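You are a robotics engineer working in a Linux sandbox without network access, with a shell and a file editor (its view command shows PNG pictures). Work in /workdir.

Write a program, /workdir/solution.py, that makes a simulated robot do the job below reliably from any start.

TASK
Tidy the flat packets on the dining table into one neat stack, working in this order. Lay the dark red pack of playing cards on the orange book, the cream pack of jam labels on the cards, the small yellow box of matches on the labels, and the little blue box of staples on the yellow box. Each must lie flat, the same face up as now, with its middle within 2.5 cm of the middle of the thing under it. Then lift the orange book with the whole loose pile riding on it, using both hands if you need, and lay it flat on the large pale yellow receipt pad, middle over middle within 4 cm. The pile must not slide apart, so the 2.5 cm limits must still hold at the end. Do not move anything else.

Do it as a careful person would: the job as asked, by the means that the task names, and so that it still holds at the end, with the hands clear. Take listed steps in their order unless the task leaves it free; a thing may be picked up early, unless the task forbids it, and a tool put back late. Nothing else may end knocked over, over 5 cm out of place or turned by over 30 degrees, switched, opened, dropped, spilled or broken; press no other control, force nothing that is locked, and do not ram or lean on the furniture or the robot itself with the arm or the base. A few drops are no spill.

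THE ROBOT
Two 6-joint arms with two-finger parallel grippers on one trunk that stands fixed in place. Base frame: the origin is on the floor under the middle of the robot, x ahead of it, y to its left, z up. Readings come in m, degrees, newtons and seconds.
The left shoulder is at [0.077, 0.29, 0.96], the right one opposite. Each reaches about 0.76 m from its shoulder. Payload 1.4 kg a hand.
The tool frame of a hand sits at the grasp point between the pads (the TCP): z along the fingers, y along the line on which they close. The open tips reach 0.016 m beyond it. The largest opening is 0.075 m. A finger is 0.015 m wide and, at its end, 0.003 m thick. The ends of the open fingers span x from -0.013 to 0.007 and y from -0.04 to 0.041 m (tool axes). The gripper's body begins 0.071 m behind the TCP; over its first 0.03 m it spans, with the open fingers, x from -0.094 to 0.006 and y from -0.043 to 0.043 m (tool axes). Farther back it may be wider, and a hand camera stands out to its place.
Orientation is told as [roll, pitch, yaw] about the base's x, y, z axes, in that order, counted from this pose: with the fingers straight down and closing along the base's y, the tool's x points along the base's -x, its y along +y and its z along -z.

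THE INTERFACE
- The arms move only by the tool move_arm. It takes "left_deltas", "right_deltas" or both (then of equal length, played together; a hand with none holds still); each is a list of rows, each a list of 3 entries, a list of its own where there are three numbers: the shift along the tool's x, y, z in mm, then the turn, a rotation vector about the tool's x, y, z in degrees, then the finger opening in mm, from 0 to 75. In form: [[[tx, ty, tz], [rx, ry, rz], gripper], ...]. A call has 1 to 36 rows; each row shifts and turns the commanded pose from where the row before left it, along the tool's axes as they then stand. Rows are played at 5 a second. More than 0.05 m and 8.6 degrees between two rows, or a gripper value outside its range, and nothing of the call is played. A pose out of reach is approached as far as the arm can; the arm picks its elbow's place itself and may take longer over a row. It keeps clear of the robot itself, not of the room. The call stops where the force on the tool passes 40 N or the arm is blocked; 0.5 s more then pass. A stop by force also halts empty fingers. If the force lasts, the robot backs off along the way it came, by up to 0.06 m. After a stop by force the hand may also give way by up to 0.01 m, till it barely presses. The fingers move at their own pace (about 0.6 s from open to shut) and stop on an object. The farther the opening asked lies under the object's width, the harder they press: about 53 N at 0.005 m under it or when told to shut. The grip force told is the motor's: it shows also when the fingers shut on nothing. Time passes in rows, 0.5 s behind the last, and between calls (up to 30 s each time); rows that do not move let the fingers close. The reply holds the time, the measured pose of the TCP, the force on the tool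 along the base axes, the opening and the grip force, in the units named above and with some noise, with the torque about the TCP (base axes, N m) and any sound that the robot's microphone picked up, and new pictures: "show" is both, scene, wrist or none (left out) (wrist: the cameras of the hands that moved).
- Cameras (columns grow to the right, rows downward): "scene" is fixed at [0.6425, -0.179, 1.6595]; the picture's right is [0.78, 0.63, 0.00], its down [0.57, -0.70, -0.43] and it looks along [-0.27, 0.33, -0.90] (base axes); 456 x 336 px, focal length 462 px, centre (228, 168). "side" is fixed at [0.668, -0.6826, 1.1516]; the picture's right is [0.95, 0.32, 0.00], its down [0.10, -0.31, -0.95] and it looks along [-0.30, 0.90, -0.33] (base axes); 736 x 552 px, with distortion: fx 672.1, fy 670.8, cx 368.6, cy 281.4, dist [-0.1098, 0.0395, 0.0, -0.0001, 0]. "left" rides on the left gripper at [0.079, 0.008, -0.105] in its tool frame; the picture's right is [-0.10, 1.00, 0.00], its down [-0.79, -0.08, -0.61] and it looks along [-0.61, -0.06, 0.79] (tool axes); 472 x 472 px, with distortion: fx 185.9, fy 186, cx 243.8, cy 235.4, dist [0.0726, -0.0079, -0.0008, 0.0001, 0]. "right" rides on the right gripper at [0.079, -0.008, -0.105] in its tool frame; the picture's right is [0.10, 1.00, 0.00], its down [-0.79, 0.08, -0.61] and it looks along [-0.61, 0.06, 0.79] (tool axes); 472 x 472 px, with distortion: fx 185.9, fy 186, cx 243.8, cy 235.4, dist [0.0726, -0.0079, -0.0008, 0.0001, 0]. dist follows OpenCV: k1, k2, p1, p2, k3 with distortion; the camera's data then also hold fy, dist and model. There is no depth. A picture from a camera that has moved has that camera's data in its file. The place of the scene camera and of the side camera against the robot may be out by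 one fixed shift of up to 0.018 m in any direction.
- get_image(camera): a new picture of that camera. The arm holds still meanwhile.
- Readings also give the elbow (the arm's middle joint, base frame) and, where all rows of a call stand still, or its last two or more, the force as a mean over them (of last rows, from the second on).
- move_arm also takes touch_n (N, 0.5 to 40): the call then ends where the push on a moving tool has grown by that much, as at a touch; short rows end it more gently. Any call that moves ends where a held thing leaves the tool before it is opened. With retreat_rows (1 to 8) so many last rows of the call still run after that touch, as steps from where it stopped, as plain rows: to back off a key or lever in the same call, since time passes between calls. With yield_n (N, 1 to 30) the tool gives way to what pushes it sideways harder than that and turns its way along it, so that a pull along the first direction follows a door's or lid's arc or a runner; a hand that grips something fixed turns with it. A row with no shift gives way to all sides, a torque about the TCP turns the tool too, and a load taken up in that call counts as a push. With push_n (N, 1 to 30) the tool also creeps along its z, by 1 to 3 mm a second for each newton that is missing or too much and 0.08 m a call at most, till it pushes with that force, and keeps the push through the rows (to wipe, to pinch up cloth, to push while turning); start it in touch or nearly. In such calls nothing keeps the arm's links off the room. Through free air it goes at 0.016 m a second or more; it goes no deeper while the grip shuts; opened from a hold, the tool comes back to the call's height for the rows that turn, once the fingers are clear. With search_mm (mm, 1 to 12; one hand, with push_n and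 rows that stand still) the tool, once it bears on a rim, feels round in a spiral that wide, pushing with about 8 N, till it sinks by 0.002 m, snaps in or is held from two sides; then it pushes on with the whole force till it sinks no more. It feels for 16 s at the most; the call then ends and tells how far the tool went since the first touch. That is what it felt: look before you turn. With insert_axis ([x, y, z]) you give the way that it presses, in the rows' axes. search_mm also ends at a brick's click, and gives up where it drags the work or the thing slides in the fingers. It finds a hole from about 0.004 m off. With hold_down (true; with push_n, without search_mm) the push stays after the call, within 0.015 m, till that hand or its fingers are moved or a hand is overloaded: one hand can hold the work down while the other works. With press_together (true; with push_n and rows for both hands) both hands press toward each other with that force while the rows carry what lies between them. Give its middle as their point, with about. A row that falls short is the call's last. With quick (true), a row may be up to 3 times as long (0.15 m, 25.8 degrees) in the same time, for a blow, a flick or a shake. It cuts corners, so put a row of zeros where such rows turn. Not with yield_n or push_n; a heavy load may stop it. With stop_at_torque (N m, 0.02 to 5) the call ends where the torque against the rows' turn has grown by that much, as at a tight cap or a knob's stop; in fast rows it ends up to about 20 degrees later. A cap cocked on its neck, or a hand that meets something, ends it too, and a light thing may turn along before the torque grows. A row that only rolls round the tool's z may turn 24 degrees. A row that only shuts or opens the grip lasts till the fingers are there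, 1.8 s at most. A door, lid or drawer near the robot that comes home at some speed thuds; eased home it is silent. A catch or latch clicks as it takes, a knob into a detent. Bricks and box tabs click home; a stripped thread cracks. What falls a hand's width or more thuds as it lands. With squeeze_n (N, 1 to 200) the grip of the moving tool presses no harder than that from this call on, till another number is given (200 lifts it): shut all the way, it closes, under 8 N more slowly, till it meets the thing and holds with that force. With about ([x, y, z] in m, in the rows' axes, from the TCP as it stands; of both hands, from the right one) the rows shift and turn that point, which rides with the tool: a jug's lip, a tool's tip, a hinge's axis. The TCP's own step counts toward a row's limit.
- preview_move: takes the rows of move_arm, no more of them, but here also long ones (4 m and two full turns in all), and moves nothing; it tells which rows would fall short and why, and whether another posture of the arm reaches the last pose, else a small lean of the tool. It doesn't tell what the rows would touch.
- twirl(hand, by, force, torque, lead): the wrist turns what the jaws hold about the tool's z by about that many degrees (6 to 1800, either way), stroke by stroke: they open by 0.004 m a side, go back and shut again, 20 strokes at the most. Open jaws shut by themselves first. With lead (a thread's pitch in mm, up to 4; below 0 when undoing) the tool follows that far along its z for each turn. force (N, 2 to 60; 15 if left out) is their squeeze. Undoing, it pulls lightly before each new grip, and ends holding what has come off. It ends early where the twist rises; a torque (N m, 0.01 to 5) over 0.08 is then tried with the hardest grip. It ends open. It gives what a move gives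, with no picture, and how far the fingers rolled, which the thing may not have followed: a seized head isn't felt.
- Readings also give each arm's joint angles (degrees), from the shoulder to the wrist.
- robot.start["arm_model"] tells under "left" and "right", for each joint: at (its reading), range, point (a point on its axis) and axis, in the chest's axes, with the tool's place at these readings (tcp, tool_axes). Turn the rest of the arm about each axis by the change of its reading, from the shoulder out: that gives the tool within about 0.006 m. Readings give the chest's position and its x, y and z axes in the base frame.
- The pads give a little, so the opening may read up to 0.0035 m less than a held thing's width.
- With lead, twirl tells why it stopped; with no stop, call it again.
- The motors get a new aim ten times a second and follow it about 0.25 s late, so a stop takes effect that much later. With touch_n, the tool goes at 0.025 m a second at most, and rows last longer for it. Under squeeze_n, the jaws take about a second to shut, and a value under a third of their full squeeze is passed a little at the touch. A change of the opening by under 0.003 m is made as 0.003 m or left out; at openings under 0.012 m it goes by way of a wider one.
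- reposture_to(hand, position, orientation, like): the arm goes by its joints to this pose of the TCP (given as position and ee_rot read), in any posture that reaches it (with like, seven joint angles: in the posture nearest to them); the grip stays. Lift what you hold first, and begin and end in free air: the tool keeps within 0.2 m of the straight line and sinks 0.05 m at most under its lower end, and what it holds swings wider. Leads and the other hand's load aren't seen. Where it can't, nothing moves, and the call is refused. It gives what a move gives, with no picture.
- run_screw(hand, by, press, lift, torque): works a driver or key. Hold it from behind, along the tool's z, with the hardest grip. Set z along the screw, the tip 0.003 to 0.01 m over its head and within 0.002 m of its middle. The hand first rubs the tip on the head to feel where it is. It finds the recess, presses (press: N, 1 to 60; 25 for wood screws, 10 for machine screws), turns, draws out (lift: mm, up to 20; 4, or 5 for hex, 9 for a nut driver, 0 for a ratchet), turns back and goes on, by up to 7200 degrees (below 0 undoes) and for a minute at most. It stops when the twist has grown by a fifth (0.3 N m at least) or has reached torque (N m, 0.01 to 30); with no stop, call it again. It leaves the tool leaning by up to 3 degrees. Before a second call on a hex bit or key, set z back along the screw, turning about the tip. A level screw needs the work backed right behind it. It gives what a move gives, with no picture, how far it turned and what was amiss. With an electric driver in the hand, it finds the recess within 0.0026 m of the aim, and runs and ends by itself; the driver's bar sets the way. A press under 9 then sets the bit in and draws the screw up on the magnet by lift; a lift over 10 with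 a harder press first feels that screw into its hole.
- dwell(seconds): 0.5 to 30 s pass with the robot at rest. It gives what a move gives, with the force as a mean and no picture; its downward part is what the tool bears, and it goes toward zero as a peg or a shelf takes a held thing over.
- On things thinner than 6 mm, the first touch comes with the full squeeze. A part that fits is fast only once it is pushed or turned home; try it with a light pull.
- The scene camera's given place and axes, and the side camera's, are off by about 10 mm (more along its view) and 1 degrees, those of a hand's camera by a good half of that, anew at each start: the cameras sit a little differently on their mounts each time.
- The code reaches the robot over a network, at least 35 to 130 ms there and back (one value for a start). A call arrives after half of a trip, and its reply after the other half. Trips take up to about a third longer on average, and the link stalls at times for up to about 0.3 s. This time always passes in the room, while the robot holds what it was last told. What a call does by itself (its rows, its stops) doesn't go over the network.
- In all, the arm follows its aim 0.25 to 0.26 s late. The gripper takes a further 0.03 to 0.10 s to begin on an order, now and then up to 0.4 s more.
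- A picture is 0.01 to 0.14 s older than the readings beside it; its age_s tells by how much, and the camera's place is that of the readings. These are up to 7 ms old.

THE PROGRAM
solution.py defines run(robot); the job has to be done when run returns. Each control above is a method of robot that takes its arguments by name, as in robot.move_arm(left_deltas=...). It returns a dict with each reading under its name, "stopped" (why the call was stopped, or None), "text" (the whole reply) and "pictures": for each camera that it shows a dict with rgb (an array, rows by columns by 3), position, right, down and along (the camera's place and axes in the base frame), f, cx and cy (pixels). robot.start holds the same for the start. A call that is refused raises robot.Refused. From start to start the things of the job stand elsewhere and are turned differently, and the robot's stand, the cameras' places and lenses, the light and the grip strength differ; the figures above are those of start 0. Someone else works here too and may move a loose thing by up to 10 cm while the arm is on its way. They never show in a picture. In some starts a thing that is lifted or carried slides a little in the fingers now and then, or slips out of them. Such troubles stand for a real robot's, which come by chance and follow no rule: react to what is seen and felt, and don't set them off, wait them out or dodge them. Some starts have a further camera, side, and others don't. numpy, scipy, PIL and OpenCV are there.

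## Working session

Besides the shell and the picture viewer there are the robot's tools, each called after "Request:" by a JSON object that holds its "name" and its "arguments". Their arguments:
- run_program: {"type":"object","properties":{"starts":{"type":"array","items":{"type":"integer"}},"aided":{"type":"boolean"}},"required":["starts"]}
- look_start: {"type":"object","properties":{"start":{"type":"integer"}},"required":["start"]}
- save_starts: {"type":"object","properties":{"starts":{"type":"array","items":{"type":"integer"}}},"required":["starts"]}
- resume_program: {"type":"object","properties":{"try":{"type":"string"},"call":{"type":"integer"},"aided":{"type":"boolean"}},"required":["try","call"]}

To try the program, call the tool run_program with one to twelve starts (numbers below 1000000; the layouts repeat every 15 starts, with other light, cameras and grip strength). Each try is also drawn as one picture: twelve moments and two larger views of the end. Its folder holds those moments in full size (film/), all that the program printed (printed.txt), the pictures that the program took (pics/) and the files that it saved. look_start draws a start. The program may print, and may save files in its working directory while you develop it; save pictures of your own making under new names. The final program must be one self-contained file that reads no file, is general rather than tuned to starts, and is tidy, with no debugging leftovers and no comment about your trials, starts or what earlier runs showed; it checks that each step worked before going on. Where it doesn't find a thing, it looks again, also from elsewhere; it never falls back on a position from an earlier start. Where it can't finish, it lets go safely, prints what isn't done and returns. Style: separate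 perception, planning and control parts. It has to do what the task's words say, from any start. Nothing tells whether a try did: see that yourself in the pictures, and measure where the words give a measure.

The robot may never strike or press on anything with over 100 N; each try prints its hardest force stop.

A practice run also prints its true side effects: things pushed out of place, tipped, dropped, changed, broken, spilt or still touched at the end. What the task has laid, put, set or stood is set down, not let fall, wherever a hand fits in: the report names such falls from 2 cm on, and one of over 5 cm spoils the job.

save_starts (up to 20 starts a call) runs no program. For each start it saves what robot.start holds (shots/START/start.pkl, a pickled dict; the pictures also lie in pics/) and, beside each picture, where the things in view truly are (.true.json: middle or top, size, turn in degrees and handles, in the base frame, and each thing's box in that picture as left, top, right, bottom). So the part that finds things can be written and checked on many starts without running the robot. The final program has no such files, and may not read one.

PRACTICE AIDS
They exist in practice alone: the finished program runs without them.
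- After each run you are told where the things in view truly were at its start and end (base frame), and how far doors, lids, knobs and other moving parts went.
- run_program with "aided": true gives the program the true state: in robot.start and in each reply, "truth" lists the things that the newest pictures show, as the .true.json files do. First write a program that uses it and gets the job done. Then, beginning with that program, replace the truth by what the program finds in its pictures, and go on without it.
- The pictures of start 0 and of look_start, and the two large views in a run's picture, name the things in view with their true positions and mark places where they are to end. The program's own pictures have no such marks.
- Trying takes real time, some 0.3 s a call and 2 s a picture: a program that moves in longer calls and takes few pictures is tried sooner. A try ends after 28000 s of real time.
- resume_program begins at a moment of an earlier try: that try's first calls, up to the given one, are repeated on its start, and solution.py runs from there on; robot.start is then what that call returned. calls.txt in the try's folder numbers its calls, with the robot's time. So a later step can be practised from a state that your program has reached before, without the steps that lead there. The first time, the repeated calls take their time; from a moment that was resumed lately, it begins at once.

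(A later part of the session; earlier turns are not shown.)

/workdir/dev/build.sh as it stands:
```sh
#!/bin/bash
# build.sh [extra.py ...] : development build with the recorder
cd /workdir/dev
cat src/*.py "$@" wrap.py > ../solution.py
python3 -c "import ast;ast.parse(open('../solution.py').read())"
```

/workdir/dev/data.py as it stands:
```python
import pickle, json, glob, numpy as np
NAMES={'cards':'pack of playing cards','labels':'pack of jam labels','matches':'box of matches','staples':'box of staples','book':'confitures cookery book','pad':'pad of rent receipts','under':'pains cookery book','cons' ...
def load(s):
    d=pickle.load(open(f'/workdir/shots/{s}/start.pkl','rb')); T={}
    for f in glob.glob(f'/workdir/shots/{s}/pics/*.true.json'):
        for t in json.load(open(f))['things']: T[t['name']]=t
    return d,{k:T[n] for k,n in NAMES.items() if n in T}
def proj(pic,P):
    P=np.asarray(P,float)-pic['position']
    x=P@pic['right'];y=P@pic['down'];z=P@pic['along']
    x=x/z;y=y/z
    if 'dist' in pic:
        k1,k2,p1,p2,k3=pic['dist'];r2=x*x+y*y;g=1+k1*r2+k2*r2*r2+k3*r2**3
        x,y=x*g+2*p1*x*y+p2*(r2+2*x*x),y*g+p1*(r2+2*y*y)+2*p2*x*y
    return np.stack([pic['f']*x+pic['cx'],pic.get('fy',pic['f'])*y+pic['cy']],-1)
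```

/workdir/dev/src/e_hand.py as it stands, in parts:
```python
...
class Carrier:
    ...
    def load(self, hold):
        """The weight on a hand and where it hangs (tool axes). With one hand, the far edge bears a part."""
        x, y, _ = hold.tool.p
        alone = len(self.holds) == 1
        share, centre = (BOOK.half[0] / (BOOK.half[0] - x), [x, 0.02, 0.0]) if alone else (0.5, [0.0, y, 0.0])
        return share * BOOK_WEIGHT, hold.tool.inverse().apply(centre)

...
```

View /workdir/runs/021_start203/film.png

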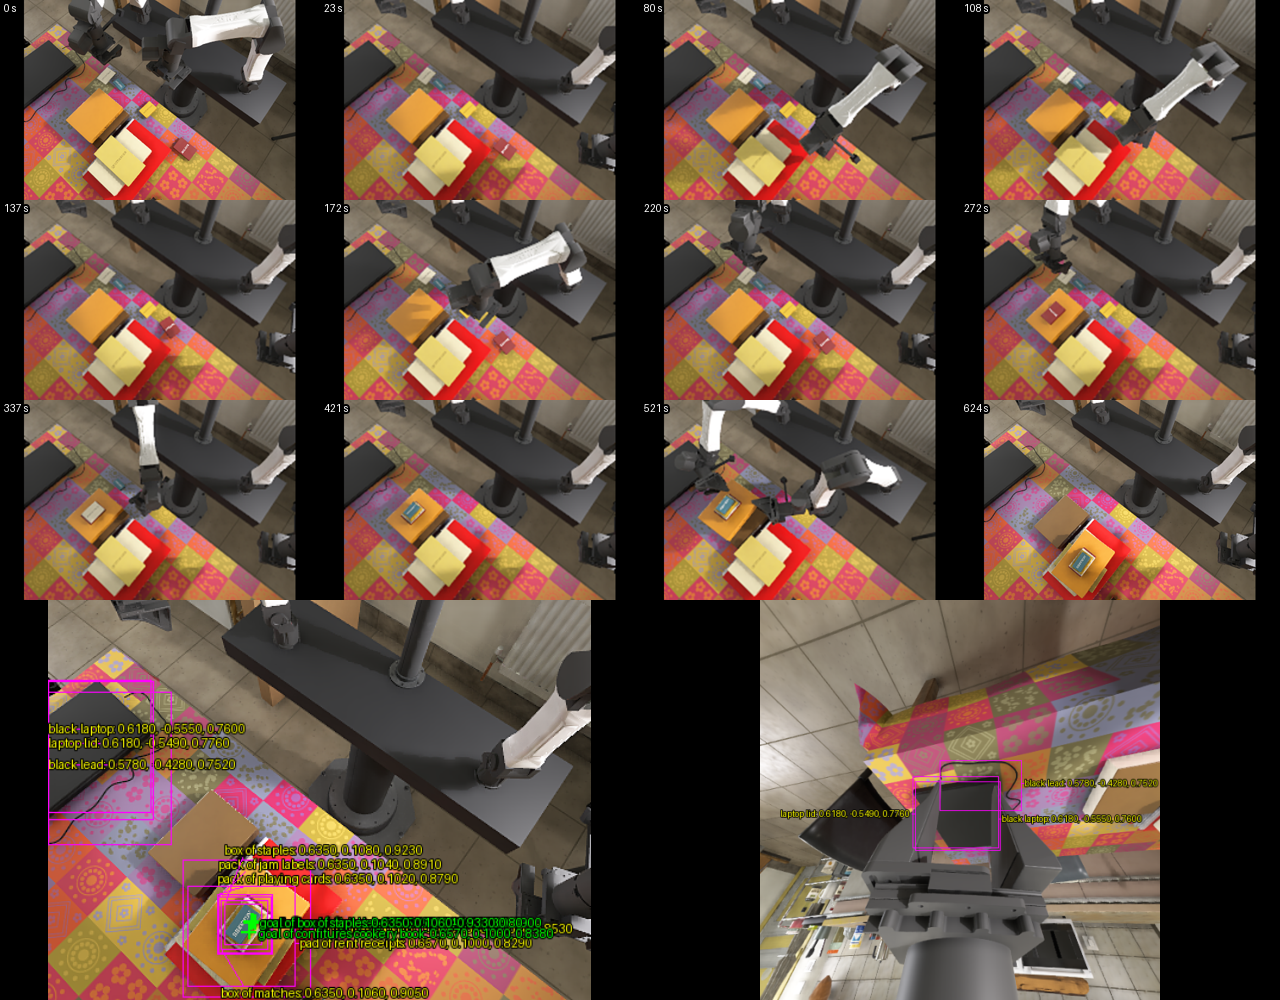

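```bash
cd /workdir; cp solution.py dev/old/final_021.py; ls runs/021_start203 runs/021_start203/film; tail -75 runs/021_start203/calls.txt | cut -c1-200
```

```text
runs/021_start203:
calls.txt
film
film.png
pics
printed.txt
solution.py

runs/021_start203/film:
00_0s.png
01_23s.png
02_80s.png
03_108s.png
04_137s.png
05_172s.png
06_220s.png
07_272s.png
08_337s.png
09_421s.png
10_521s.png
11_624s.png
310 512.1 s move_arm
311 512.9 s move_arm
312 514.6 s move_arm
313 515.9 s move_arm
314 517.5 s move_arm
315 518.9 s move_arm
316 521.2 s move_arm
317 522.0 s move_arm
318 522.8 s move_arm
319 524.1 s move_arm
320 525.9 s move_arm
321 526.9 s move_arm
322 528.5 s move_arm
323 529.5 s move_arm
324 531.0 s move_arm
325 532.2 s move_arm
326 533.0 s move_arm
327 534.7 s move_arm
328 536.4 s move_arm
329 538.1 s move_arm
330 538.9 s move_arm
331 541.1 s move_arm
332 543.2 s move_arm
333 545.0 s move_arm
334 547.0 s move_arm
335 549.1 s move_arm
336 551.2 s move_arm
337 552.0 s move_arm
338 553.1 s move_arm
339 554.7 s move_arm
340 555.5 s move_arm
341 556.5 s move_arm
342 557.5 s move_arm
343 558.4 s move_arm
344 559.2 s move_arm
345 560.0 s move_arm
346 562.9 s move_arm
347 563.9 s move_arm
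348 564.9 s move_arm
349 565.9 s move_arm
350 566.9 s move_arm
351 567.9 s move_arm
352 568.9 s move_arm
353 569.7 s move_arm
354 570.7 s move_arm
355 572.0 s move_arm
356 573.1 s move_arm
357 574.1 s move_arm
358 575.1 s move_arm
359 576.1 s move_arm
360 577.1 s move_arm
361 578.0 s move_arm
362 579.2 s move_arm
363 580.0 s move_arm
364 581.0 s move_arm
365 582.0 s move_arm
366 583.0 s move_arm
367 584.0 s move_arm
368 585.0 s move_arm
369 586.0 s move_arm
370 587.0 s move_arm
371 587.8 s move_arm
372 589.5 s move_arm
373 590.9 s move_arm
374 592.3 s move_arm
375 593.7 s move_arm
376 601.6 s move_arm
377 602.8 s move_arm
378 603.8 s move_arm
379 604.6 s move_arm
380 606.7 s move_arm
381 614.5 s move_arm
382 616.7 s move_arm
383 617.5 s move_arm
384 623.7 s move_arm
```

```bash
cd /workdir/dev; ./build.sh; python3 - <<'EOF'
import cv2, numpy as np, glob
fs = sorted(glob.glob('/workdir/runs/021_start203/film/*.png'))
ims = [cv2.imread(f) for f in fs]
print([i.shape for i in ims])
sel = [ims[k] for k in (3,4,5,6,7,11)]
cv2.imwrite('/workdir/dev/m.png', np.vstack([np.hstack(sel[:3]), np.hstack(sel[3:])]))
EOF
```

```text
[(400, 640, 3), (400, 640, 3), (400, 640, 3), (400, 640, 3), (400, 640, 3), (400, 640, 3), (400, 640, 3), (400, 640, 3), (400, 640, 3), (400, 640, 3), (400, 640, 3), (400, 640, 3)]
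```

View /workdir/dev/m.png

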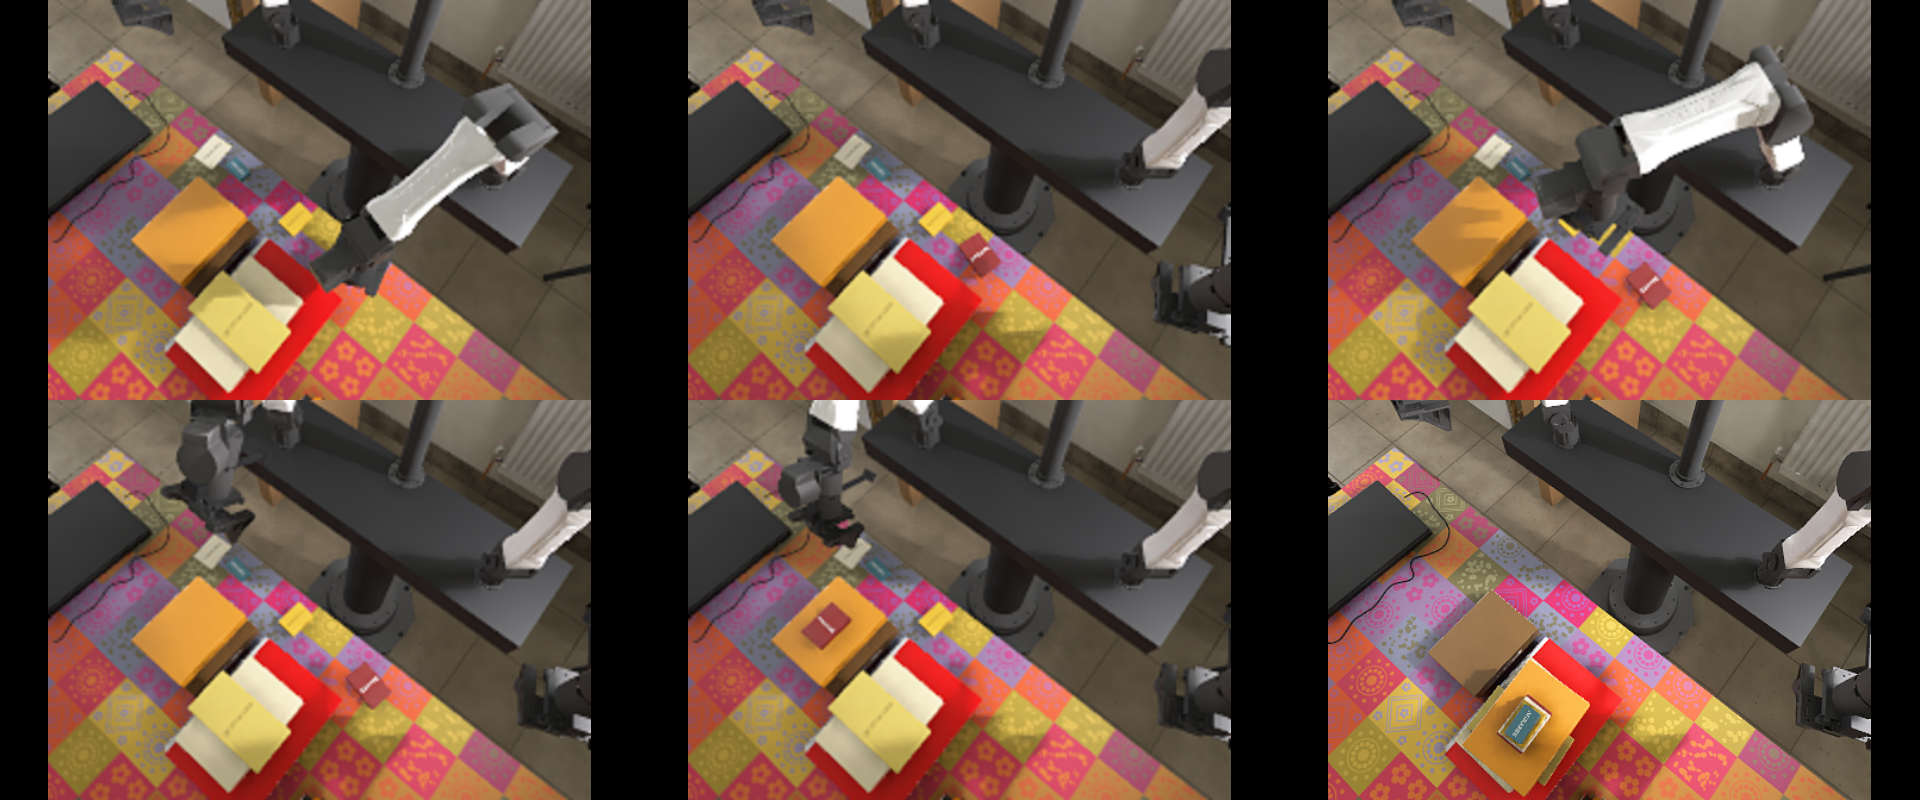

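Request:
{"name": "run_program", "arguments": {"starts": [202,203], "aided": true}}

```text
start 202: the program ran to its end; ended at 545 s after 308 calls; force stops 0; side effects: none; picture: runs/022_start202/film.png
truly, at the start (base frame, m): pack of playing cards middle [0.356, 0.352, 0.758], turned 180.0 degrees; confitures cookery book middle [0.57, -0.04, 0.808], turned 90.0 degrees; pack of jam labels middle [0.452, -0.176, 0.754], turned -180.0 degrees; box of matches middle [0.406, 0.206, 0.76], turned 35.0 degrees; box of staples middle [0.351, 0.007, 0.757], turned -69.0 degrees; pad of rent receipts middle [0.64, 0.18, 0.829], turned 180.0 degrees; pains cookery book middle [0.57, -0.01, 0.77], turned 90.0 degrees; conserves cookery book middle [0.64, 0.18, 0.803], turned 92.0 degrees; red display book cover middle [0.63, 0.206, 0.782], turned to -0.0 degrees (shut 0.0, open 170.0); red display book middle [0.63, 0.198, 0.765], turned -90.0 degrees; torch button middle [0.649, 0.41, 0.77], slid to -0.0 (shut 0.0, open 0.002)
truly, at the end (base frame, m): pack of playing cards middle [0.618, 0.162, 0.879], turned 67.0 degrees; confitures cookery book middle [0.622, 0.166, 0.853], turned 15.0 degrees; pack of jam labels middle [0.618, 0.166, 0.891], turned 157.0 degrees; box of matches middle [0.621, 0.167, 0.905], turned -21.0 degrees; box of staples middle [0.621, 0.169, 0.923], turned 166.0 degrees; pad of rent receipts middle [0.64, 0.18, 0.829], turned 180.0 degrees; laptop lid middle [0.618, -0.449, 0.776], turned to -0.0 degrees (shut 0.0, open 130.0); black lead middle [0.578, -0.328, 0.752]; black laptop middle [0.618, -0.455, 0.76], turned -3.0 degrees; torch button middle [0.649, 0.41, 0.77], slid to -0.0 (shut 0.0, open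 0.002); teaspoon middle [0.64, 0.608, 0.754], turned -100.0 degrees
truly, parts that move: red display book cover turns from 0 (shut) to 170 (open) degrees: -0 at the start, -0 to -0 on the way, -0 at the end; torch button slides from 0 (shut) to 2 (open) mm: -0 at the start, -0 to -0 on the way, -0 at the end; laptop lid turns from 0 (shut) to 130 (open) degrees: -0 at the start, -0 to -0 on the way, -0 at the end; torch crank turns from 0 (shut) to 360 (open) degrees: 0 at the start, 0 to 0 on the way, 0 at the end
Done: the book lies on the pad with its pile.

start 203: the program ran to its end; ended at 535 s after 354 calls; force stops 0; side effects: none; picture: runs/022_start203/film.png
truly, at the start (base frame, m): pack of playing cards middle [0.425, 0.257, 0.758], turned 180.0 degrees; confitures cookery book middle [0.57, -0.14, 0.808], turned 90.0 degrees; pack of jam labels middle [0.389, -0.272, 0.754], turned 3.0 degrees; box of matches middle [0.393, 0.012, 0.76], turned 175.0 degrees; box of staples middle [0.384, -0.186, 0.757], turned 82.0 degrees; pad of rent receipts middle [0.64, 0.08, 0.829], turned 180.0 degrees; pains cookery book middle [0.57, -0.11, 0.77], turned 90.0 degrees; black lead middle [0.578, -0.428, 0.752]; conserves cookery book middle [0.64, 0.08, 0.803], turned 92.0 degrees; red display book cover middle [0.63, 0.106, 0.782], turned to -0.0 degrees (shut 0.0, open 170.0); red display book middle [0.63, 0.098, 0.765], turned -90.0 degrees
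truly, at the end (base frame, m): pack of playing cards middle [0.613, 0.077, 0.879], turned -93.0 degrees; confitures cookery book middle [0.613, 0.076, 0.853], turned 1.0 degrees; pack of jam labels middle [0.614, 0.077, 0.891], turned -2.0 degrees; box of matches middle [0.614, 0.079, 0.905], turned 179.0 degrees; box of staples middle [0.615, 0.081, 0.923], turned 0.0 degrees; pad of rent receipts middle [0.646, 0.078, 0.829], turned 178.0 degrees; black lead middle [0.578, -0.428, 0.752]; laptop lid middle [0.618, -0.549, 0.776], turned to -0.0 degrees (shut 0.0, open 130.0); black laptop middle [0.618, -0.555, 0.76], turned -3.0 degrees; teaspoon middle [0.64, 0.508, 0.754], turned -100.0 degrees
truly, parts that move: red display book cover turns from 0 (shut) to 170 (open) degrees: -0 at the start, -0 to -0 on the way, -0 at the end; laptop lid turns from 0 (shut) to 130 (open) degrees: -0 at the start, -0 to -0 on the way, -0 at the end; torch button slides from 0 (shut) to 2 (open) mm: -0 at the start, -0 to -0 on the way, -0 at the end; torch crank turns from 0 (shut) to 360 (open) degrees: 0 at the start, 0 to 0 on the way, 0 at the end
Done: the book lies on the pad with its pile.
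```

```bash
cd /workdir; awk '/book plan/{p=1} p' runs/022_start203/log.txt | grep -v "^\[[0-9]*\]    carry" | cut -c1-230
```

```text
[226] book plan rooms 0.4754 [-1, 15] pull [-0.007 -0.001  0.018] headings [72, -50] yaw -7.0 offset [-0.02  -0.006  0.064]
[238]   sight r book q 1.65 seen 0.86 [ 0.568 -0.14   0.809] yaw -0 tilt 0.0 err [-2.1 -0.2  1.3] truetilt 90
[238]   gauge [ 0.918  3.418 -1.304]
[243]   sight r book q 1.59 seen 1.00 [ 0.569 -0.139  0.811] yaw -0 tilt 0.0 err [-1.2  0.8  2.8] truetilt 90
[243]   gauge [-0.011  2.462 -2.812]
[269]   watch l book q 1.55 seen 1.00 [ 0.568 -0.138  0.827] yaw -0 tilt 9.2 err [2.1 0.6 1.1] truetilt 81
[269]   watch [ 2.297 -0.113  2.941] [ 3.037  8.666 -0.355] believed [ 2.493  8.577 -2.438]
[271]   watch l book q 1.68 seen 1.00 [ 0.56  -0.138  0.823] yaw -2 tilt 7.5 err [2.7 0.1 1.4] truetilt 83
[271]   watch [ 0.105  0.466 -1.162] [ 2.043  7.251 -1.983] believed [ 2.022  7.118 -0.614]
[273]   watch l book q 1.69 seen 1.00 [ 0.56  -0.138  0.825] yaw -2 tilt 8.5 err [ 3.3 -0.3  1.5] truetilt 82
[273]   watch [ 0.168 -0.103  0.266] [ 2.142  8.271 -1.844] believed [ 2.179  8.263 -1.867]
[273]   join -47.0 -0.0704
[276]   watch l book q 1.60 seen 1.00 [ 0.56  -0.14   0.824] yaw -0 tilt 8.7 err [ 2.6 -2.   0.5] truetilt 82
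[276]   watch [-0.737 -1.67  -0.985] [ 2.37   8.327 -0.389] believed [ 2.142  8.271 -1.844]
[294]   watch l book q 1.63 seen 0.86 [ 0.567 -0.149  0.848] yaw -5 tilt 8.0 err [ 5.9 -9.6  1.1] truetilt 82
[294]   watch [ 3.068 -8.954  0.803] [ 2.483  7.65  -5.435] believed [ 2.223  7.537 -0.122]
[300]   watch r book q 1.32 seen 0.83 [ 0.577 -0.126  0.902] yaw 6 tilt 0.3 err [-0.9  3.1  4.8] truetilt 90
[300]   watch [-9.224 11.115  2.213] [0.065 0.33  5.847] believed [ 1.664  0.49  -0.169]
[307]   watch l book q 1.61 seen 0.85 [0.615 0.08  0.901] yaw -8 tilt 4.0 err [-4.1 -2.5 11.8] truetilt 91
[307]   watch [ 1.624  0.646 -1.151] [-0.338 -3.998 -8.306] believed [ 0.174 -2.954 -6.636]
[308]   sight r pad q 1.51 seen 0.63 [0.643 0.09  0.833] yaw 89 tilt 0.0 err [2.8 9.9 4.3] truetilt 0
[308]   gauge [ 0.035 -5.695 -4.253]
[308]   watch r book q 1.31 seen 0.86 [0.622 0.082 0.89 ] yaw -1 tilt 1.9 err [ 3.  -0.4  1.1] truetilt 91
[308]   watch [ 3.487  5.182 -5.425] [-1.641 -0.915 -0.925] believed [-0.929 -3.931 -8.49 ]
[308] book place [-0.022 -0.012  0.024] 0.045 [array([-0.054, -0.048, -0.003]), array([-0.085,  0.056,  0.005])]
[311]    lower [ 1.67  -0.518 16.661] [-0.281 -1.268 -7.441] aim [0.61  0.085 0.847]
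[312]    lower [ 1.854 -0.307 16.448] [-0.003 -2.675 -7.376] aim [0.61  0.085 0.839]
[313]    lower [ 2.262 -0.234 17.301] [ 0.254 -4.393 -7.21 ] aim [0.61  0.085 0.831]
[314]    lower [ 2.697 -0.045 18.126] [ 0.536 -6.108 -7.094] aim [0.61  0.085 0.823]
[317]    lower [-1.627 -0.851 11.292] [ 0.338  0.321 -7.071] aim [0.598 0.086 0.828]
[318]    lower [-0.861 -0.684  9.499] [ 0.352 -0.561 -7.132] aim [0.598 0.086 0.82 ]
[319]   watch r book q 1.42 seen 0.83 [0.614 0.076 0.858] yaw -2 tilt 1.5 err [ 0.2 -0.6  0.8] truetilt 88
[319]   watch [ 1.34   4.644 -5.136] [ 0.221  1.501 -2.07 ] believed [ 0.297 -0.78  -7.096]
[323]   bite right 0.0252 -0.0025
[330]   watch r book q 1.54 seen 1.00 [0.616 0.074 0.855] yaw -2 tilt 0.9 err [ 3.5 -2.2 -0. ] truetilt 89
[330]   watch [ 0.981 -0.585 -2.149] [ 0.16   0.922 -2.469] believed [-0.451  1.282 -2.406]
[330]   bite right -0.0292 -0.0023
[332]   bite left 0.0138 0.0081
[341]   watch l book q 1.40 seen 1.00 [0.615 0.08  0.853] yaw -2 tilt 0.4 err [2.4 4.1 0.5] truetilt 90
[341]   watch [-1.091  6.363 -1.483] [ 0.379  0.127 -1.515] believed [ 0.16   0.922 -2.469]
[341]   bite left -0.021 0.0047
[353]   sight l book q 2.13 seen 0.89 [0.611 0.08  0.854] yaw -2 tilt 0.0 err [-2.4  4.2  0.9] truetilt 90
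[353]   glance l matches q 1.31 seen 0.62 [0.618 0.084 0.904] yaw -2 tilt 0.0 err [ 3.6  5.  -0.8] truetilt 0
[353]   sight l staples q 1.93 seen 1.00 [0.619 0.087 0.922] yaw 0 tilt 0.0 err [ 4.3  5.6 -1.3] truetilt 0
[353] scene book [0.612 0.081 0.853] -2 [-1  5]; pad [0.643 0.084 0.829] 89 [-3  6]; cream [0.641 0.084 0.803] 0 [1 4]; binder [0.639 0.103 0.766] -0 ; lower [ 0.571 -0.104  0.77 ] -0 [1 6]; laptop [ 0.618 -0.547  0.765] -4 ; card
```

```bash
cd /workdir/dev; cat moved.py; echo ----; cat touch.py | head -50; echo ---; cat dump.py; echo; cat lib.py | head -60
```

```text
import sys,pickle,numpy as np
for run in sys.argv[1:]:
    rec=pickle.load(open(f'/workdir/runs/{run}/rec.pkl','rb')); last={}; print(run)
    for i,(n,k,o) in enumerate(rec[:-1]):
        for t in o.get('truth') or []:
            if any(w in t['name'] for w in ('pad','conserves','pains','red display book')) and 'cover' not in t['name']:
                c=np.array(t['centre'])
                if t['name'] in last and np.linalg.norm(c-last[t['name']][1])>0.0012: print('  ',t['name'],'between',last[t['name']][0],i,(c-last[t['name']][1]).round(4),t.get('yaw'))
                if o.get('pictures') or t['name'] not in last: last[t['name']]=(i,c)
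----
"""touch.py run a b : model clearance of the left hand from the cream book, with the hand placed by the book's truth"""
from lib import *
run=sys.argv[1]; a,b=int(sys.argv[2]),int(sys.argv[3])
rec=pickle.load(open(f'../runs/{run}/rec.pkl','rb'))
class R: start=rec[0][2]
h=Hand(R,'left')
notes=[n for _,k,_ in rec for n in k.get('notes',[]) if n[0]=='watch' and n[2]=='left' and n[1]<=a]
n=notes[-1]; o=rec[n[1]][2]; h.read(o)
T={t['name']:t for t in o['truth']}
err=n[4]-np.array(T['confitures cookery book']['centre'])
true=Pose(n[6]-err,n[7])*h.mount.inverse()
h.calibration.learn(h.angles,axes=true.R); h.calibration.learn(h.angles,position=true.p)
print('call',n[1],'err',err,'fit',h.pose.p-true.p)
for i in range(a,b+1):
    o=rec[i][2]; h.read(o); T={t['name']:t for t in o['truth']}
    c=T.get('conserves cookery book') or T.get('pad of rent receipts')
    sc=Scene(); sc.poses={CREAM_BOOK:lying([*c['centre'][:2],0.803],rad(2))}
    hp=h.pose
    def g(balls):
        d=sc.distances(hp.p+balls[:,:3]@hp.R.T,above=0.76)-balls[:,3]; return f"{1000*d.min():5.1f} ball {balls[d.argmin()]}"
    print(i,hp.p,np.round(c['centre'],4),g(finger_balls(h.opening)),g(HAND_BALLS), o['left_ft_force'])
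---
import sys,pickle,numpy as np
np.set_printoptions(precision=4,suppress=True,linewidth=250)
L=pickle.load(open(f'/workdir/runs/{sys.argv[1]}/rec.pkl','rb'))
a,b=int(sys.argv[2]),int(sys.argv[3]); sides=sys.argv[4:] or ['right']
for i in range(a,b+1):
    n,k,o=L[i]
    s=f"{i} t{o['time_s']:.1f} {n} "
    for sd in sides:
        d=k.get(sd+'_deltas')
        s+=f"{sd[0]} rows {len(d) if d else 0} "
        if d: s+=f"sum {np.sum([r[0] for r in d],0).round(1)} {np.sum([r[1] for r in d],0).round(1)} g{d[-1][2]:.0f} "
        s+=f"p {np.array(o[sd+'_position'])} r {np.array(o[sd+'_ee_rot'])} F {np.array(o[sd+'_ft_force'])} M {np.array(o[sd+'_moment'])} op {o[sd+'_opening']} gf {o[sd+'_grip_force']} "
    s+=f"{o['stopped'] or ''} {'PIC' if o.get('pictures') else ''}"
    ex=[l for l in o['text'].split('\n') if 'sound' in l or 'left the' in l or 'slid' in l or 'slip' in l]
    print(s,ex or '')

import sys,glob; sys.path.insert(0,'/workdir/dev')
_src=''.join(open(f).read() for f in sorted(glob.glob('/workdir/dev/src/*.py')))
open('/workdir/dev/_all.py','w').write(_src)
from _all import *
from data import load, NAMES
from mont import mont
KINDS=dict(cards=CARDS,labels=LABELS,matches=MATCHES,staples=STAPLES,book=BOOK,pad=PAD,red=BINDER)
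def true_pose(k,t):
    off={'cards':90,'pad':90,'book':90,'red':90}.get(k,0)
    c=np.array(t['centre'],float)
    if k=='red': c[2]=0.7665
    yaw=t['yaw']+off if k!='book' else 0
    return lying(c,rad(yaw))
def read_pose(o,h):
    return Pose(np.array(o[h+'_position']),Rotation.from_euler('xyz',o[h+'_ee_rot'],degrees=True).as_matrix()@FINGERS_DOWN)
def draw(view,items,scale=2,usable=None):
    im=cv2.resize(view.rgb[...,::-1],None,fx=scale,fy=scale,interpolation=cv2.INTER_CUBIC)
    if usable is not None:
        m=cv2.resize(usable,None,fx=scale,fy=scale,interpolation=cv2.INTER_NEAREST); im[m==0]=im[m==0]//2+40
    for thing,pose,col in items:
        m=box_model(thing,110); c=view.camera
        P,_,w,_=m.edges(((pose.p-c.p)@c.R)[None],(c.R.T@pose.R)[None])
        for u,ww in zip(view.pixels(P[0]),w[0]):
            if ww>0 and abs(u).max()<5000: cv2.circle(im,tuple(np.rint((u+.5)*scale-.5).astype(int).tolist()),1,col,-1)
    return im
np.set_printoptions(precision=3,suppress=True,linewidth=200)
import pickle,time
KINDS.update(under=LOWER_BOOK,cons=CREAM_BOOK,laptop=LAPTOP)
def layout(s):
    d,T=load(s%15); by=T['book']['centre'][1]
    P={k:true_pose(k,T[k]) for k in('cards','labels','matches','staples','book','pad')}
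    P['under']=lying([0.57,by+0.03,0.77],0); P['cons']=lying([0.64,by+0.22,0.803],rad(2)); P['red']=lying([0.63,by+0.238,0.7665],0); P['laptop']=lying([0.618,by-0.415,0.765],rad(-3))
    return P
def views_of(path,most=1000):
    rec=pickle.load(open(path,'rb'))
    class R: start=rec[0][2]
    H={s:Hand(R,s) for s in('left','right')}; out=[]
    for i,(n,k,o) in enumerate(rec[1:],1):
        if sum(v.name!='scene' for v in out)>=most: break
        for c,p in (o.get('pictures') or {}).items():
            if c=='scene':
                v=View(p); v.camera=Pose(v.camera.p,squared_up(v,v.usable,rad(1.5))[0])
            elif c in H: H[c].read(o); v=H[c].view=View(p); H[c].orient(())
            else: continue
            v.name=c; v.call=i; v.reply=o; out.append(v)
    return out
import _all as _A
_A.say=lambda *a: print(*[round(float(x),3) if isinstance(x,float) else x for x in a])
_A.note=lambda *a: None
_A.believe=lambda *a: None
```

```bash
cd /workdir/dev; export OMP_NUM_THREADS=1; python3 - <<'EOF'
import pickle
rec=pickle.load(open('/workdir/runs/022_start202/rec.pkl','rb'))
for i in (0,230,260,280):
    for t in rec[i][2]['truth']:
        if 'confitures' in t['name']: print(i,t)
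print(rec[280][2]['text'])
EOF
cd ..; awk '/book plan/{p=1} p' runs/022_start202/log.txt | cut -c1-200
```

```text
0 {'name': 'confitures cookery book', 'centre': [0.57, -0.04, 0.808], 'size': [0.036, 0.15, 0.2], 'yaw': 90.0, 'tilt': 90, 'foot_top_z': [0.79, 0.826]}
230 {'name': 'confitures cookery book', 'centre': [0.564, -0.041, 0.814], 'size': [0.036, 0.15, 0.2], 'yaw': 173.0, 'tilt': 86, 'foot_top_z': [0.79, 0.839]}
260 {'name': 'confitures cookery book', 'centre': [0.595, 0.033, 0.9], 'size': [0.036, 0.15, 0.2], 'yaw': 106.0, 'tilt': 90, 'foot_top_z': [0.88, 0.919]}
280 {'name': 'confitures cookery book', 'centre': [0.621, 0.166, 0.854], 'size': [0.036, 0.15, 0.2], 'yaw': -12.0, 'tilt': 91, 'foot_top_z': [0.834, 0.875]}
time_s: 494.3
left_position: [0.5625, 0.2392, 0.8467]
left_ee_rot: [-91.4, -5.4, 30.8]
left_ft_force: [-1.0, 1.4, 0.0]
left_moment: [0.76, 0.39, 0.0]
left_opening: 0.0359
left_grip_force: 55.0
left_joint angles: [-12.9, 68.2, 0.0, 95.0, -77.9, 17.8, 89.1]
left_elbow: [0.3178, 0.3589, 1.0581]
right_position: [0.5268, 0.0698, 0.8676]
right_ee_rot: [92.9, -2.7, -18.7]
right_ft_force: [5.5, 1.6, -3.8]
right_moment: [0.04, 0.07, -0.02]
right_opening: 0.0478
right_grip_force: 0.0
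right_joint angles: [23.5, 69.3, 0.0, 86.2, -69.8, 42.2, 90.5]
right_elbow: [0.305, -0.1928, 1.0532]
right joints allow a turn about the tool's z of: [20.0, -200.0]
chest position: [-0.0002, 0.0001, 0.9601]
chest axes: [[1.0, 0.0, 0.0], [0.0, 1.0, 0.0], [0.0, 0.0, 1.0]]
[194] book plan rooms 3.7418 [-4, 4] pull [-0.019 -0.001  0.018] headings [75, -56] yaw -7.0 offset [-0.022 -0.006  0.064]
[206]   sight r book q 1.47 seen 0.83 [ 0.57  -0.037  0.807] yaw -0 tilt 0.0 err [-0.2  3.1 -1.3] truetilt 90
[206]   gauge [2.288 0.3   1.323]
[209]   sight r book q 1.44 seen 1.00 [ 0.571 -0.037  0.809] yaw -0 tilt 0.0 err [0.9 3.1 1.1] truetilt 90
[209]   gauge [ 1.176  0.364 -1.105]
[230]    carry [ 0.566 -0.037  0.817] [ 0.333  3.53  -0.862] aim [ 0.56  -0.037  0.818] [ 1.982  3.425 -0.087] [(0.0359, [2.0, 68.0, 104.0, -83.0, 15.0, 92.0])]
[231]    carry [ 0.555 -0.039  0.824] [ 1.158  7.437 -0.989] aim [ 0.547 -0.038  0.827] [3.454 7.406 0.442] [(0.0359, [2.0, 65.0, 108.0, -84.0, 15.0, 96.0])]
[232]   watch l book q 1.66 seen 1.00 [ 0.556 -0.039  0.822] yaw -0 tilt 7.4 err [ 1.5  2.8 -0.4] truetilt 83
[232]   watch [ 0.297 -0.661 -1.965] [ 1.2    7.305 -0.364] believed [ 1.158  7.437 -0.989]
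[233]    carry [ 0.554 -0.039  0.825] [ 1.694  8.627 -0.286] aim [ 0.544 -0.036  0.832] [4.267 8.763 0.653] [(0.0359, [2.0, 65.0, 109.0, -84.0, 15.0, 97.0])]
[234]   watch l book q 1.67 seen 1.00 [ 0.554 -0.039  0.824] yaw -0 tilt 8.9 err [ 1.4  2.5 -0.5] truetilt 81
[234]   watch [ 0.249 -0.953 -1.346] [ 1.567  8.775 -0.444] believed [ 1.694  8.627 -0.286]
[234]   join -53.0 0.0355
[237]   watch l book q 1.61 seen 1.00 [ 0.555 -0.042  0.824] yaw -0 tilt 9.0 err [ 1.6 -0.2 -0.4] truetilt 81
[237]   watch [ 0.23  -2.701  0.04 ] [ 1.313  8.854 -0.535] believed [ 1.567  8.775 -0.444]
[253]    carry [ 0.554 -0.039  0.847] [ 1.388  7.984 -0.223] aim [ 0.542 -0.031  0.856] [4.878 7.886 1.089] [(0.0359, [2.0, 61.0, 111.0, -83.0, 15.0, 97.0]), (0.0359, [18.0, 53.0, 124.0, -80.0, 55.0, 
[254]   watch l book q 1.49 seen 0.86 [ 0.556 -0.04   0.847] yaw -1 tilt 8.5 err [ 4.7 -0.   0.8] truetilt 82
[254]   watch [ 1.578 -0.711  0.357] [ 1.443  8.369 -1.225] believed [ 1.376  8.162 -0.285]
[255]    carry [ 0.555 -0.039  0.872] [ 1.486  6.346 -0.817] aim [ 0.541 -0.03   0.879] [4.714 6.503 1.511] [(0.0359, [3.0, 57.0, 112.0, -83.0, 15.0, 97.0]), (0.0359, [18.0, 48.0, 126.0, -79.0, 55.0, 
[256]    carry [ 0.553 -0.037  0.892] [ 1.5    4.589 -0.517] aim [ 0.539 -0.029  0.9  ] [4.377 4.939 2.075] [(0.0359, [3.0, 53.0, 114.0, -82.0, 15.0, 97.0]), (0.0359, [18.0, 45.0, 127.0, -78.0, 56.0, 
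[257]    carry [ 0.59  -0.036  0.904] [ 0.949  0.358 -0.018] aim [ 0.578 -0.029  0.901] [3.321 1.957 2.497] [(0.0359, [2.0, 56.0, 103.0, -76.0, 14.0, 95.0]), (0.0359, [17.0, 49.0, 118.0, -77.0, 55.0, 
[258]   watch r book q 1.43 seen 0.81 [ 0.589 -0.036  0.905] yaw 4 tilt 1.1 err [4.2 0.4 1. ] truetilt 90
[258]   watch [-1.24   0.831  0.988] [0.901 0.605 3.599] believed [0.872 0.374 0.009]
[259]    carry [ 0.596 -0.002  0.902] [0.741 0.709 2.647] aim [0.583 0.006 0.899] [3.247 1.876 1.47 ] [(0.0359, [7.0, 57.0, 101.0, -74.0, 19.0, 94.0]), (0.0359, [11.0, 50.0, 118.0, -78.0, 48.0, 85.0])
[260]    carry [0.599 0.034 0.901] [0.729 0.475 1.245] aim [0.588 0.043 0.897] [ 3.178  1.651 -0.125] [(0.0359, [11.0, 58.0, 99.0, -73.0, 25.0, 93.0]), (0.0359, [6.0, 51.0, 117.0, -77.0, 41.0, 85.0])]
[261]    carry [0.605 0.069 0.9  ] [ 0.524  0.165 -0.81 ] aim [0.594 0.078 0.895] [ 3.023  1.5   -1.978] [(0.0359, [16.0, 59.0, 97.0, -71.0, 32.0, 92.0]), (0.0359, [0.0, 53.0, 113.0, -76.0, 34.0, 85.0
[262]    carry [0.611 0.104 0.898] [ 0.661  0.245 -2.355] aim [0.599 0.113 0.892] [ 2.903  1.486 -3.63 ] [(0.0359, [20.0, 60.0, 93.0, -69.0, 37.0, 92.0]), (0.0359, [-5.0, 55.0, 109.0, -74.0, 27.0, 85.
[263]    carry [0.616 0.14  0.894] [ 0.384  0.226 -4.211] aim [0.604 0.149 0.889] [ 2.603  1.356 -5.44 ] [(0.0359, [24.0, 63.0, 88.0, -66.0, 44.0, 92.0]), (0.0359, [-10.0, 58.0, 103.0, -72.0, 21.0, 86
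[264]    carry [0.621 0.174 0.895] [ 0.469  0.127 -5.962] aim [0.61  0.184 0.888] [ 2.381  1.179 -7.184] [(0.0359, [28.0, 65.0, 82.0, -62.0, 49.0, 92.0]), (0.0359, [-14.0, 60.0, 97.0, -68.0, 15.0, 86.
[265]   watch l book q 1.58 seen 0.83 [0.619 0.174 0.892] yaw -10 tilt 0.7 err [ 2.4 -0.1 -0.8] truetilt 90
[265]   watch [-0.772 -0.541 -3.309] [  0.554  -0.414 -10.147] believed [ 0.444  0.004 -6.096]
[266]   sight r pad q 1.31 seen 0.51 [0.647 0.186 0.832] yaw 89 tilt 0.0 err [6.6 6.  3.5] truetilt 0
[266]   watch r book q 1.39 seen 0.81 [0.62  0.177 0.898] yaw -10 tilt 1.9 err [2.7 3.  5.1] truetilt 90
[266]   watch [0.413 2.942 6.666] [ 1.032 -1.588 -9.995] believed [  0.449  -0.28  -10.158]
[266] book place [-0.022 -0.012  0.024] 0.056 [array([-0.06 , -0.045,  0.   ]), array([-0.068,  0.046, -0.005])]
[267]    carry [0.623 0.172 0.873] [ 0.261 -0.495 -8.453] aim [0.611 0.176 0.863] [ 1.699  2.233 -5.293] [(0.0359, [27.0, 69.0, 79.0, -62.0, 46.0, 91.0]), (0.0359, [-13.0, 64.0, 97.0, -72.0, 17.0, 87.
[268]    carry [0.622 0.169 0.871] [-0.005 -0.073 -7.755] aim [0.61  0.173 0.863] [ 1.54   2.527 -4.479] [(0.0359, [26.0, 69.0, 79.0, -61.0, 45.0, 91.0]), (0.0359, [-13.0, 64.0, 98.0, -73.0, 18.0, 88.
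[269]    lower [-0.4    0.44   9.888] [-0.124  0.382 -7.553] aim [0.61  0.173 0.855]
[270]    lower [-0.208  0.652  7.396] [ 0.139 -0.609 -7.554] aim [0.61  0.173 0.847]
[271]    lower [0.929 0.599 5.907] [ 0.535 -1.874 -7.599] aim [0.61  0.173 0.839]
[272]    lower [2.091 0.958 5.902] [ 0.892 -3.008 -7.644] aim [0.61  0.173 0.831]
[273]   watch r book q 1.38 seen 0.81 [0.625 0.17  0.859] yaw -8 tilt 3.1 err [3.6 3.6 4.6] truetilt 92
[273]   watch [ 0.858  0.242 -0.356] [ 0.764 -2.98  -7.825] believed [ 0.848 -3.093 -7.698]
[276]   bite right 0.0286 -0.0008
[284]   watch r book q 1.54 seen 1.00 [0.624 0.165 0.857] yaw -8 tilt 2.0 err [ 3.1 -0.6  2.8] truetilt 91
[284]   watch [-0.709 -4.535 -1.046] [-0.037 -2.043 -8.32 ] believed [ 0.521 -2.888 -8.034]
[284]   bite right -0.0262 -0.0001
[286]   bite left 0.0241 0.0008
[294]   watch l book q 1.48 seen 1.00 [0.622 0.171 0.853] yaw -7 tilt 0.2 err [-0.   4.8 -0.1] truetilt 90
[294]   watch [-2.169  5.428 -3.904] [ 0.19  -0.116 -6.734] believed [-0.037 -2.043 -8.32 ]
[294]   bite left -0.0268 0.0043
[307]   sight l book q 1.87 seen 0.80 [0.626 0.168 0.851] yaw -8 tilt 0.0 err [ 4.   2.  -1.8] truetilt 90
[307]   sight l staples q 1.79 seen 0.84 [0.631 0.172 0.919] yaw 166 tilt 0.0 err [10.   3.  -3.9] truetilt 0
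[307] scene book [0.624 0.167 0.853] -8 [2 1]; pad [0.643 0.181 0.829] 90 [3 1]; cream [0.644 0.18  0.803] 0 [4 0]; binder [0.632 0.206 0.766] 0 ; lower [ 0.57  -0.007  0.77 ] -0 [0 3]; laptop [ 0.624
```

```bash
cd /workdir/runs/021_start203; ls pics | grep png | tail -16; python3 - <<'EOF'
import cv2, numpy as np, glob
fs = sorted(glob.glob('pics/*.png'))[-12:]
ims = []
for f in fs:
    im = cv2.imread(f); cv2.putText(im, f[5:], (5,20), 0, 0.6, (0,255,0), 2); ims.append(im)
cv2.imwrite('/workdir/dev/m.png', np.vstack([np.hstack(ims[k:k+4]) for k in (0,4,8)]))
EOF
```

```text
289_left.png
294_right.png
299_right.png
324_left.png
326_left.png
328_left.png
332_left.png
349_left.png
365_left.png
369_right.png
377_left.png
378_right.png
385_right.png
401_right.png
412_left.png
425_left.png
```

View /workdir/dev/m.png

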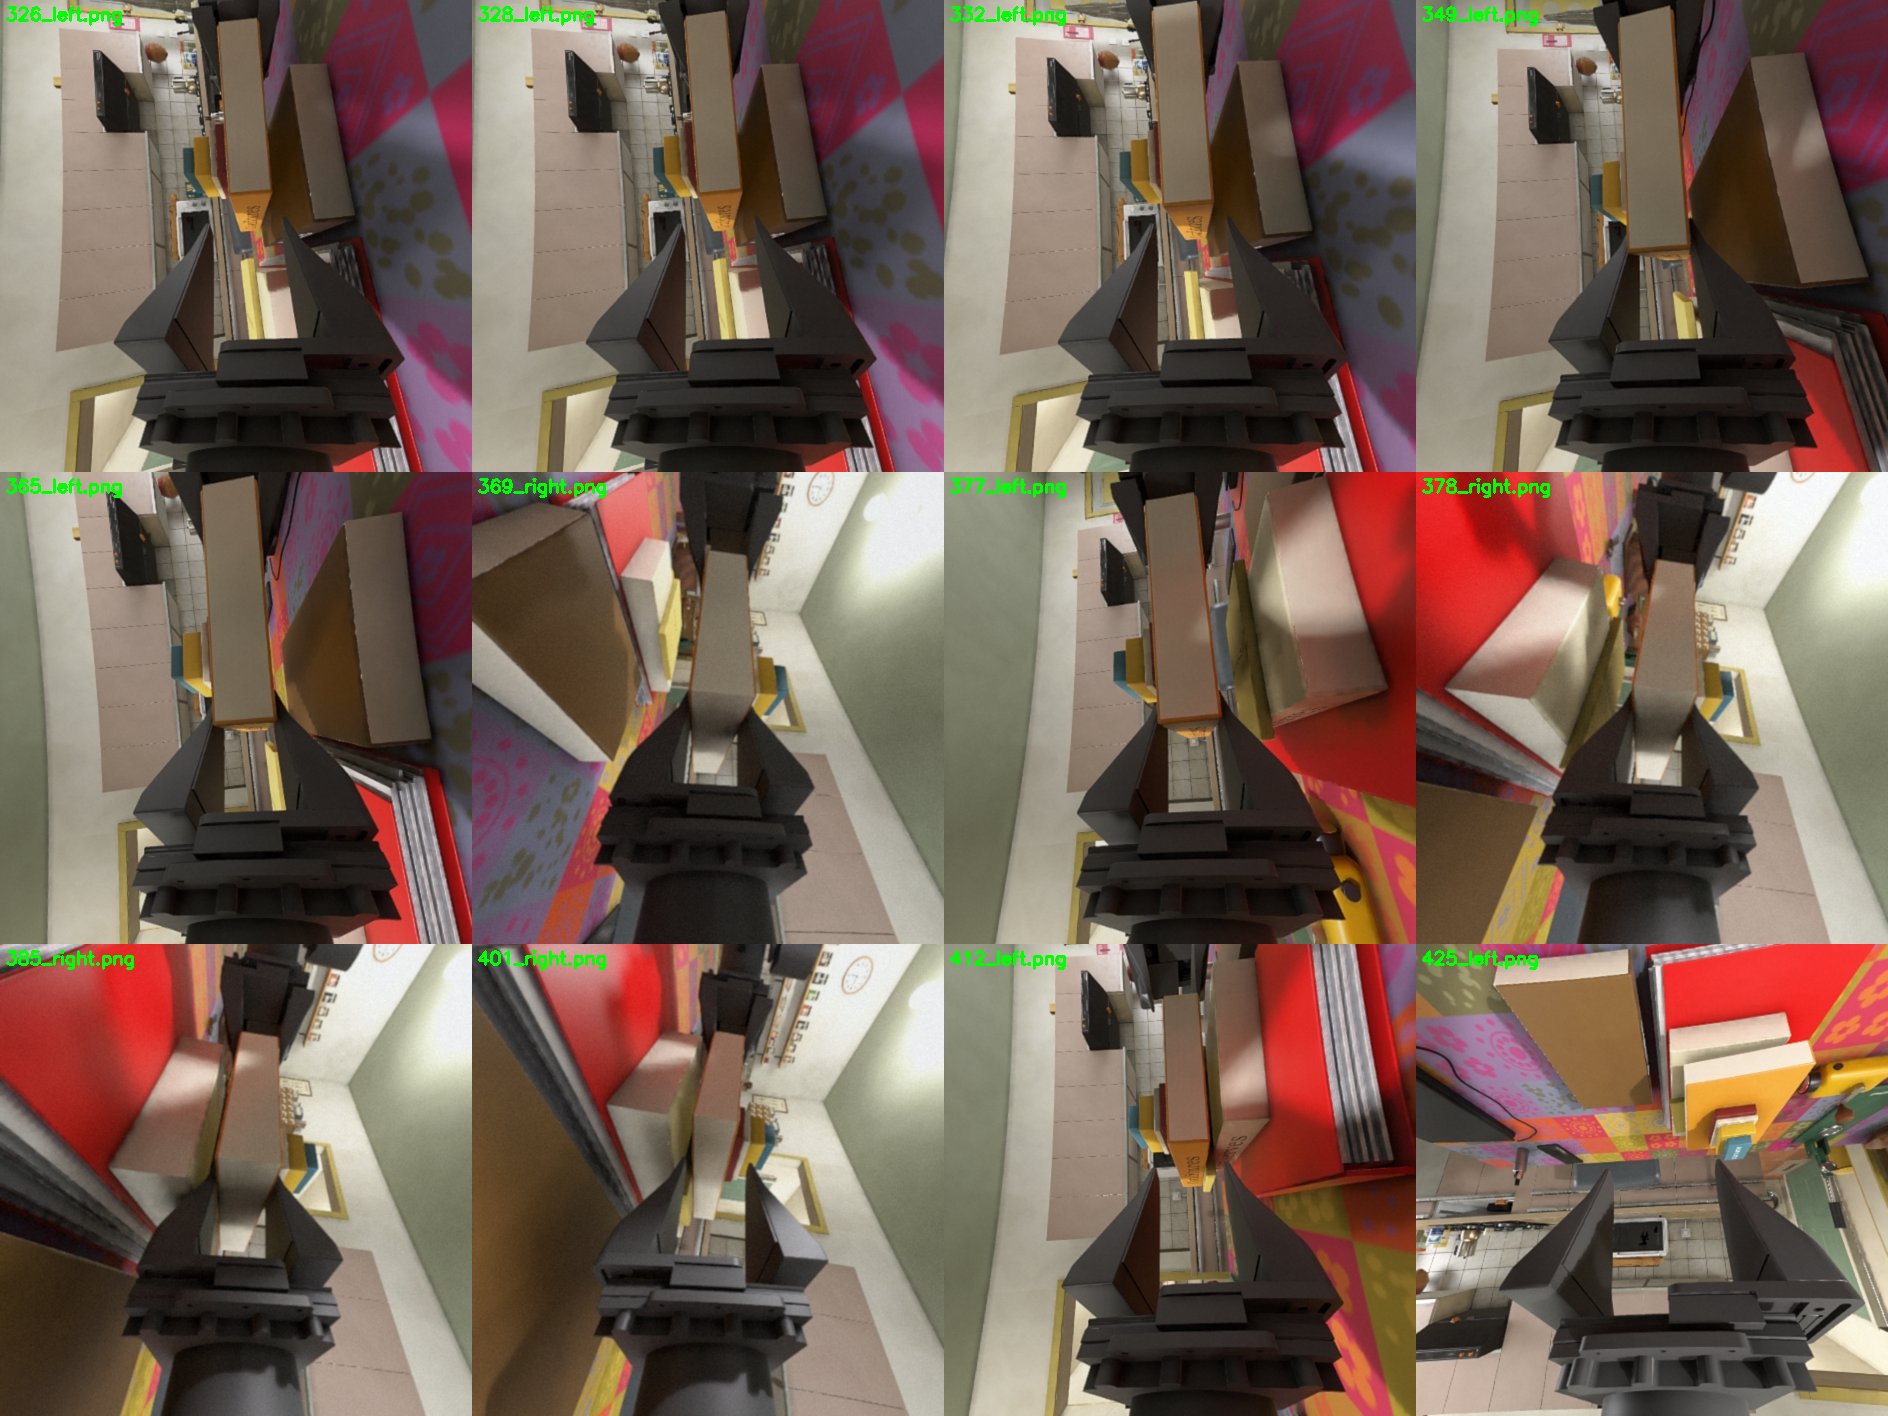

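```bash
cd /workdir/runs/021_start203; cat pics/349_left.json | head -c 900; echo; sed -n 270,312p calls.txt | tr '\n' ';'; ls pics | grep png | tr '\n' ' '
```

```text
{"position": [0.3775, -0.046, 0.8669], "right": [-0.1584, 0.1121, -0.981], "down": [0.2039, 0.9759, 0.0786], "along": [0.9662, -0.1875, -0.1773], "f": 185.9, "cx": 243.8, "cy": 235.4, "fy": 186.0, "dist": [0.0726, -0.0079, -0.0008, 0.0001, 0], "model": "radial", "age_s": 0.036}
270 469.7 s move_arm;271 470.5 s move_arm;272 471.3 s move_arm;273 472.1 s move_arm;274 472.9 s move_arm;275 473.8 s move_arm;276 474.6 s move_arm;277 475.4 s move_arm;278 476.2 s move_arm;279 477.0 s move_arm;280 477.8 s move_arm;281 478.6 s move_arm;282 480.1 s move_arm;283 480.9 s move_arm;284 483.8 s move_arm;285 485.5 s move_arm;286 486.9 s move_arm;287 487.7 s move_arm;288 489.3 s move_arm;289 490.1 s move_arm;290 491.4 s move_arm;291 492.2 s move_arm;292 493.5 s move_arm;293 494.5 s move_arm;294 495.3 s move_arm;295 496.6 s move_arm;296 497.4 s move_arm;297 498.2 s move_arm;298 499.1 s move_arm;299 499.9 s move_arm;300 500.7 s move_arm;301 501.5 s move_arm;302 502.3 s move_arm;303 503.1 s move_arm;304 503.9 s move_arm;305 504.7 s move_arm;306 505.5 s move_arm;307 507.0 s move_arm;308 507.8 s move_arm;309 510.6 s move_arm;310 512.1 s move_arm;311 512.9 s move_arm;312 514.6 s move_arm;000_left.png 000_right.png 000_scene.png 000_side.png 006_left.png 009_left.png 012_left.png 019_right.png 021_right.png 024_right.png 031_left.png 034_left.png 053_left.png 057_left.png 069_left.png 077_right.png 081_right.png 090_left.png 092_left.png 095_left.png 101_right.png 104_right.png 106_right.png 111_right.png 118_right.png 134_right.png 137_right.png 147_right.png 151_right.png 156_right.png 172_right.png 176_right.png 188_right.png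 193_right.png 197_right.png 214_right.png 218_right.png 232_right.png 236_right.png 241_right.png 256_right.png 259_right.png 275_right.png 281_left.png 289_left.png 294_right.png 299_right.png 324_left.png 326_left.png 328_left.png 332_left.png 349_left.png 365_left.png 369_right.png 377_left.png 378_right.png 385_right.png 401_right.png 412_left.png 425_left.png 
```

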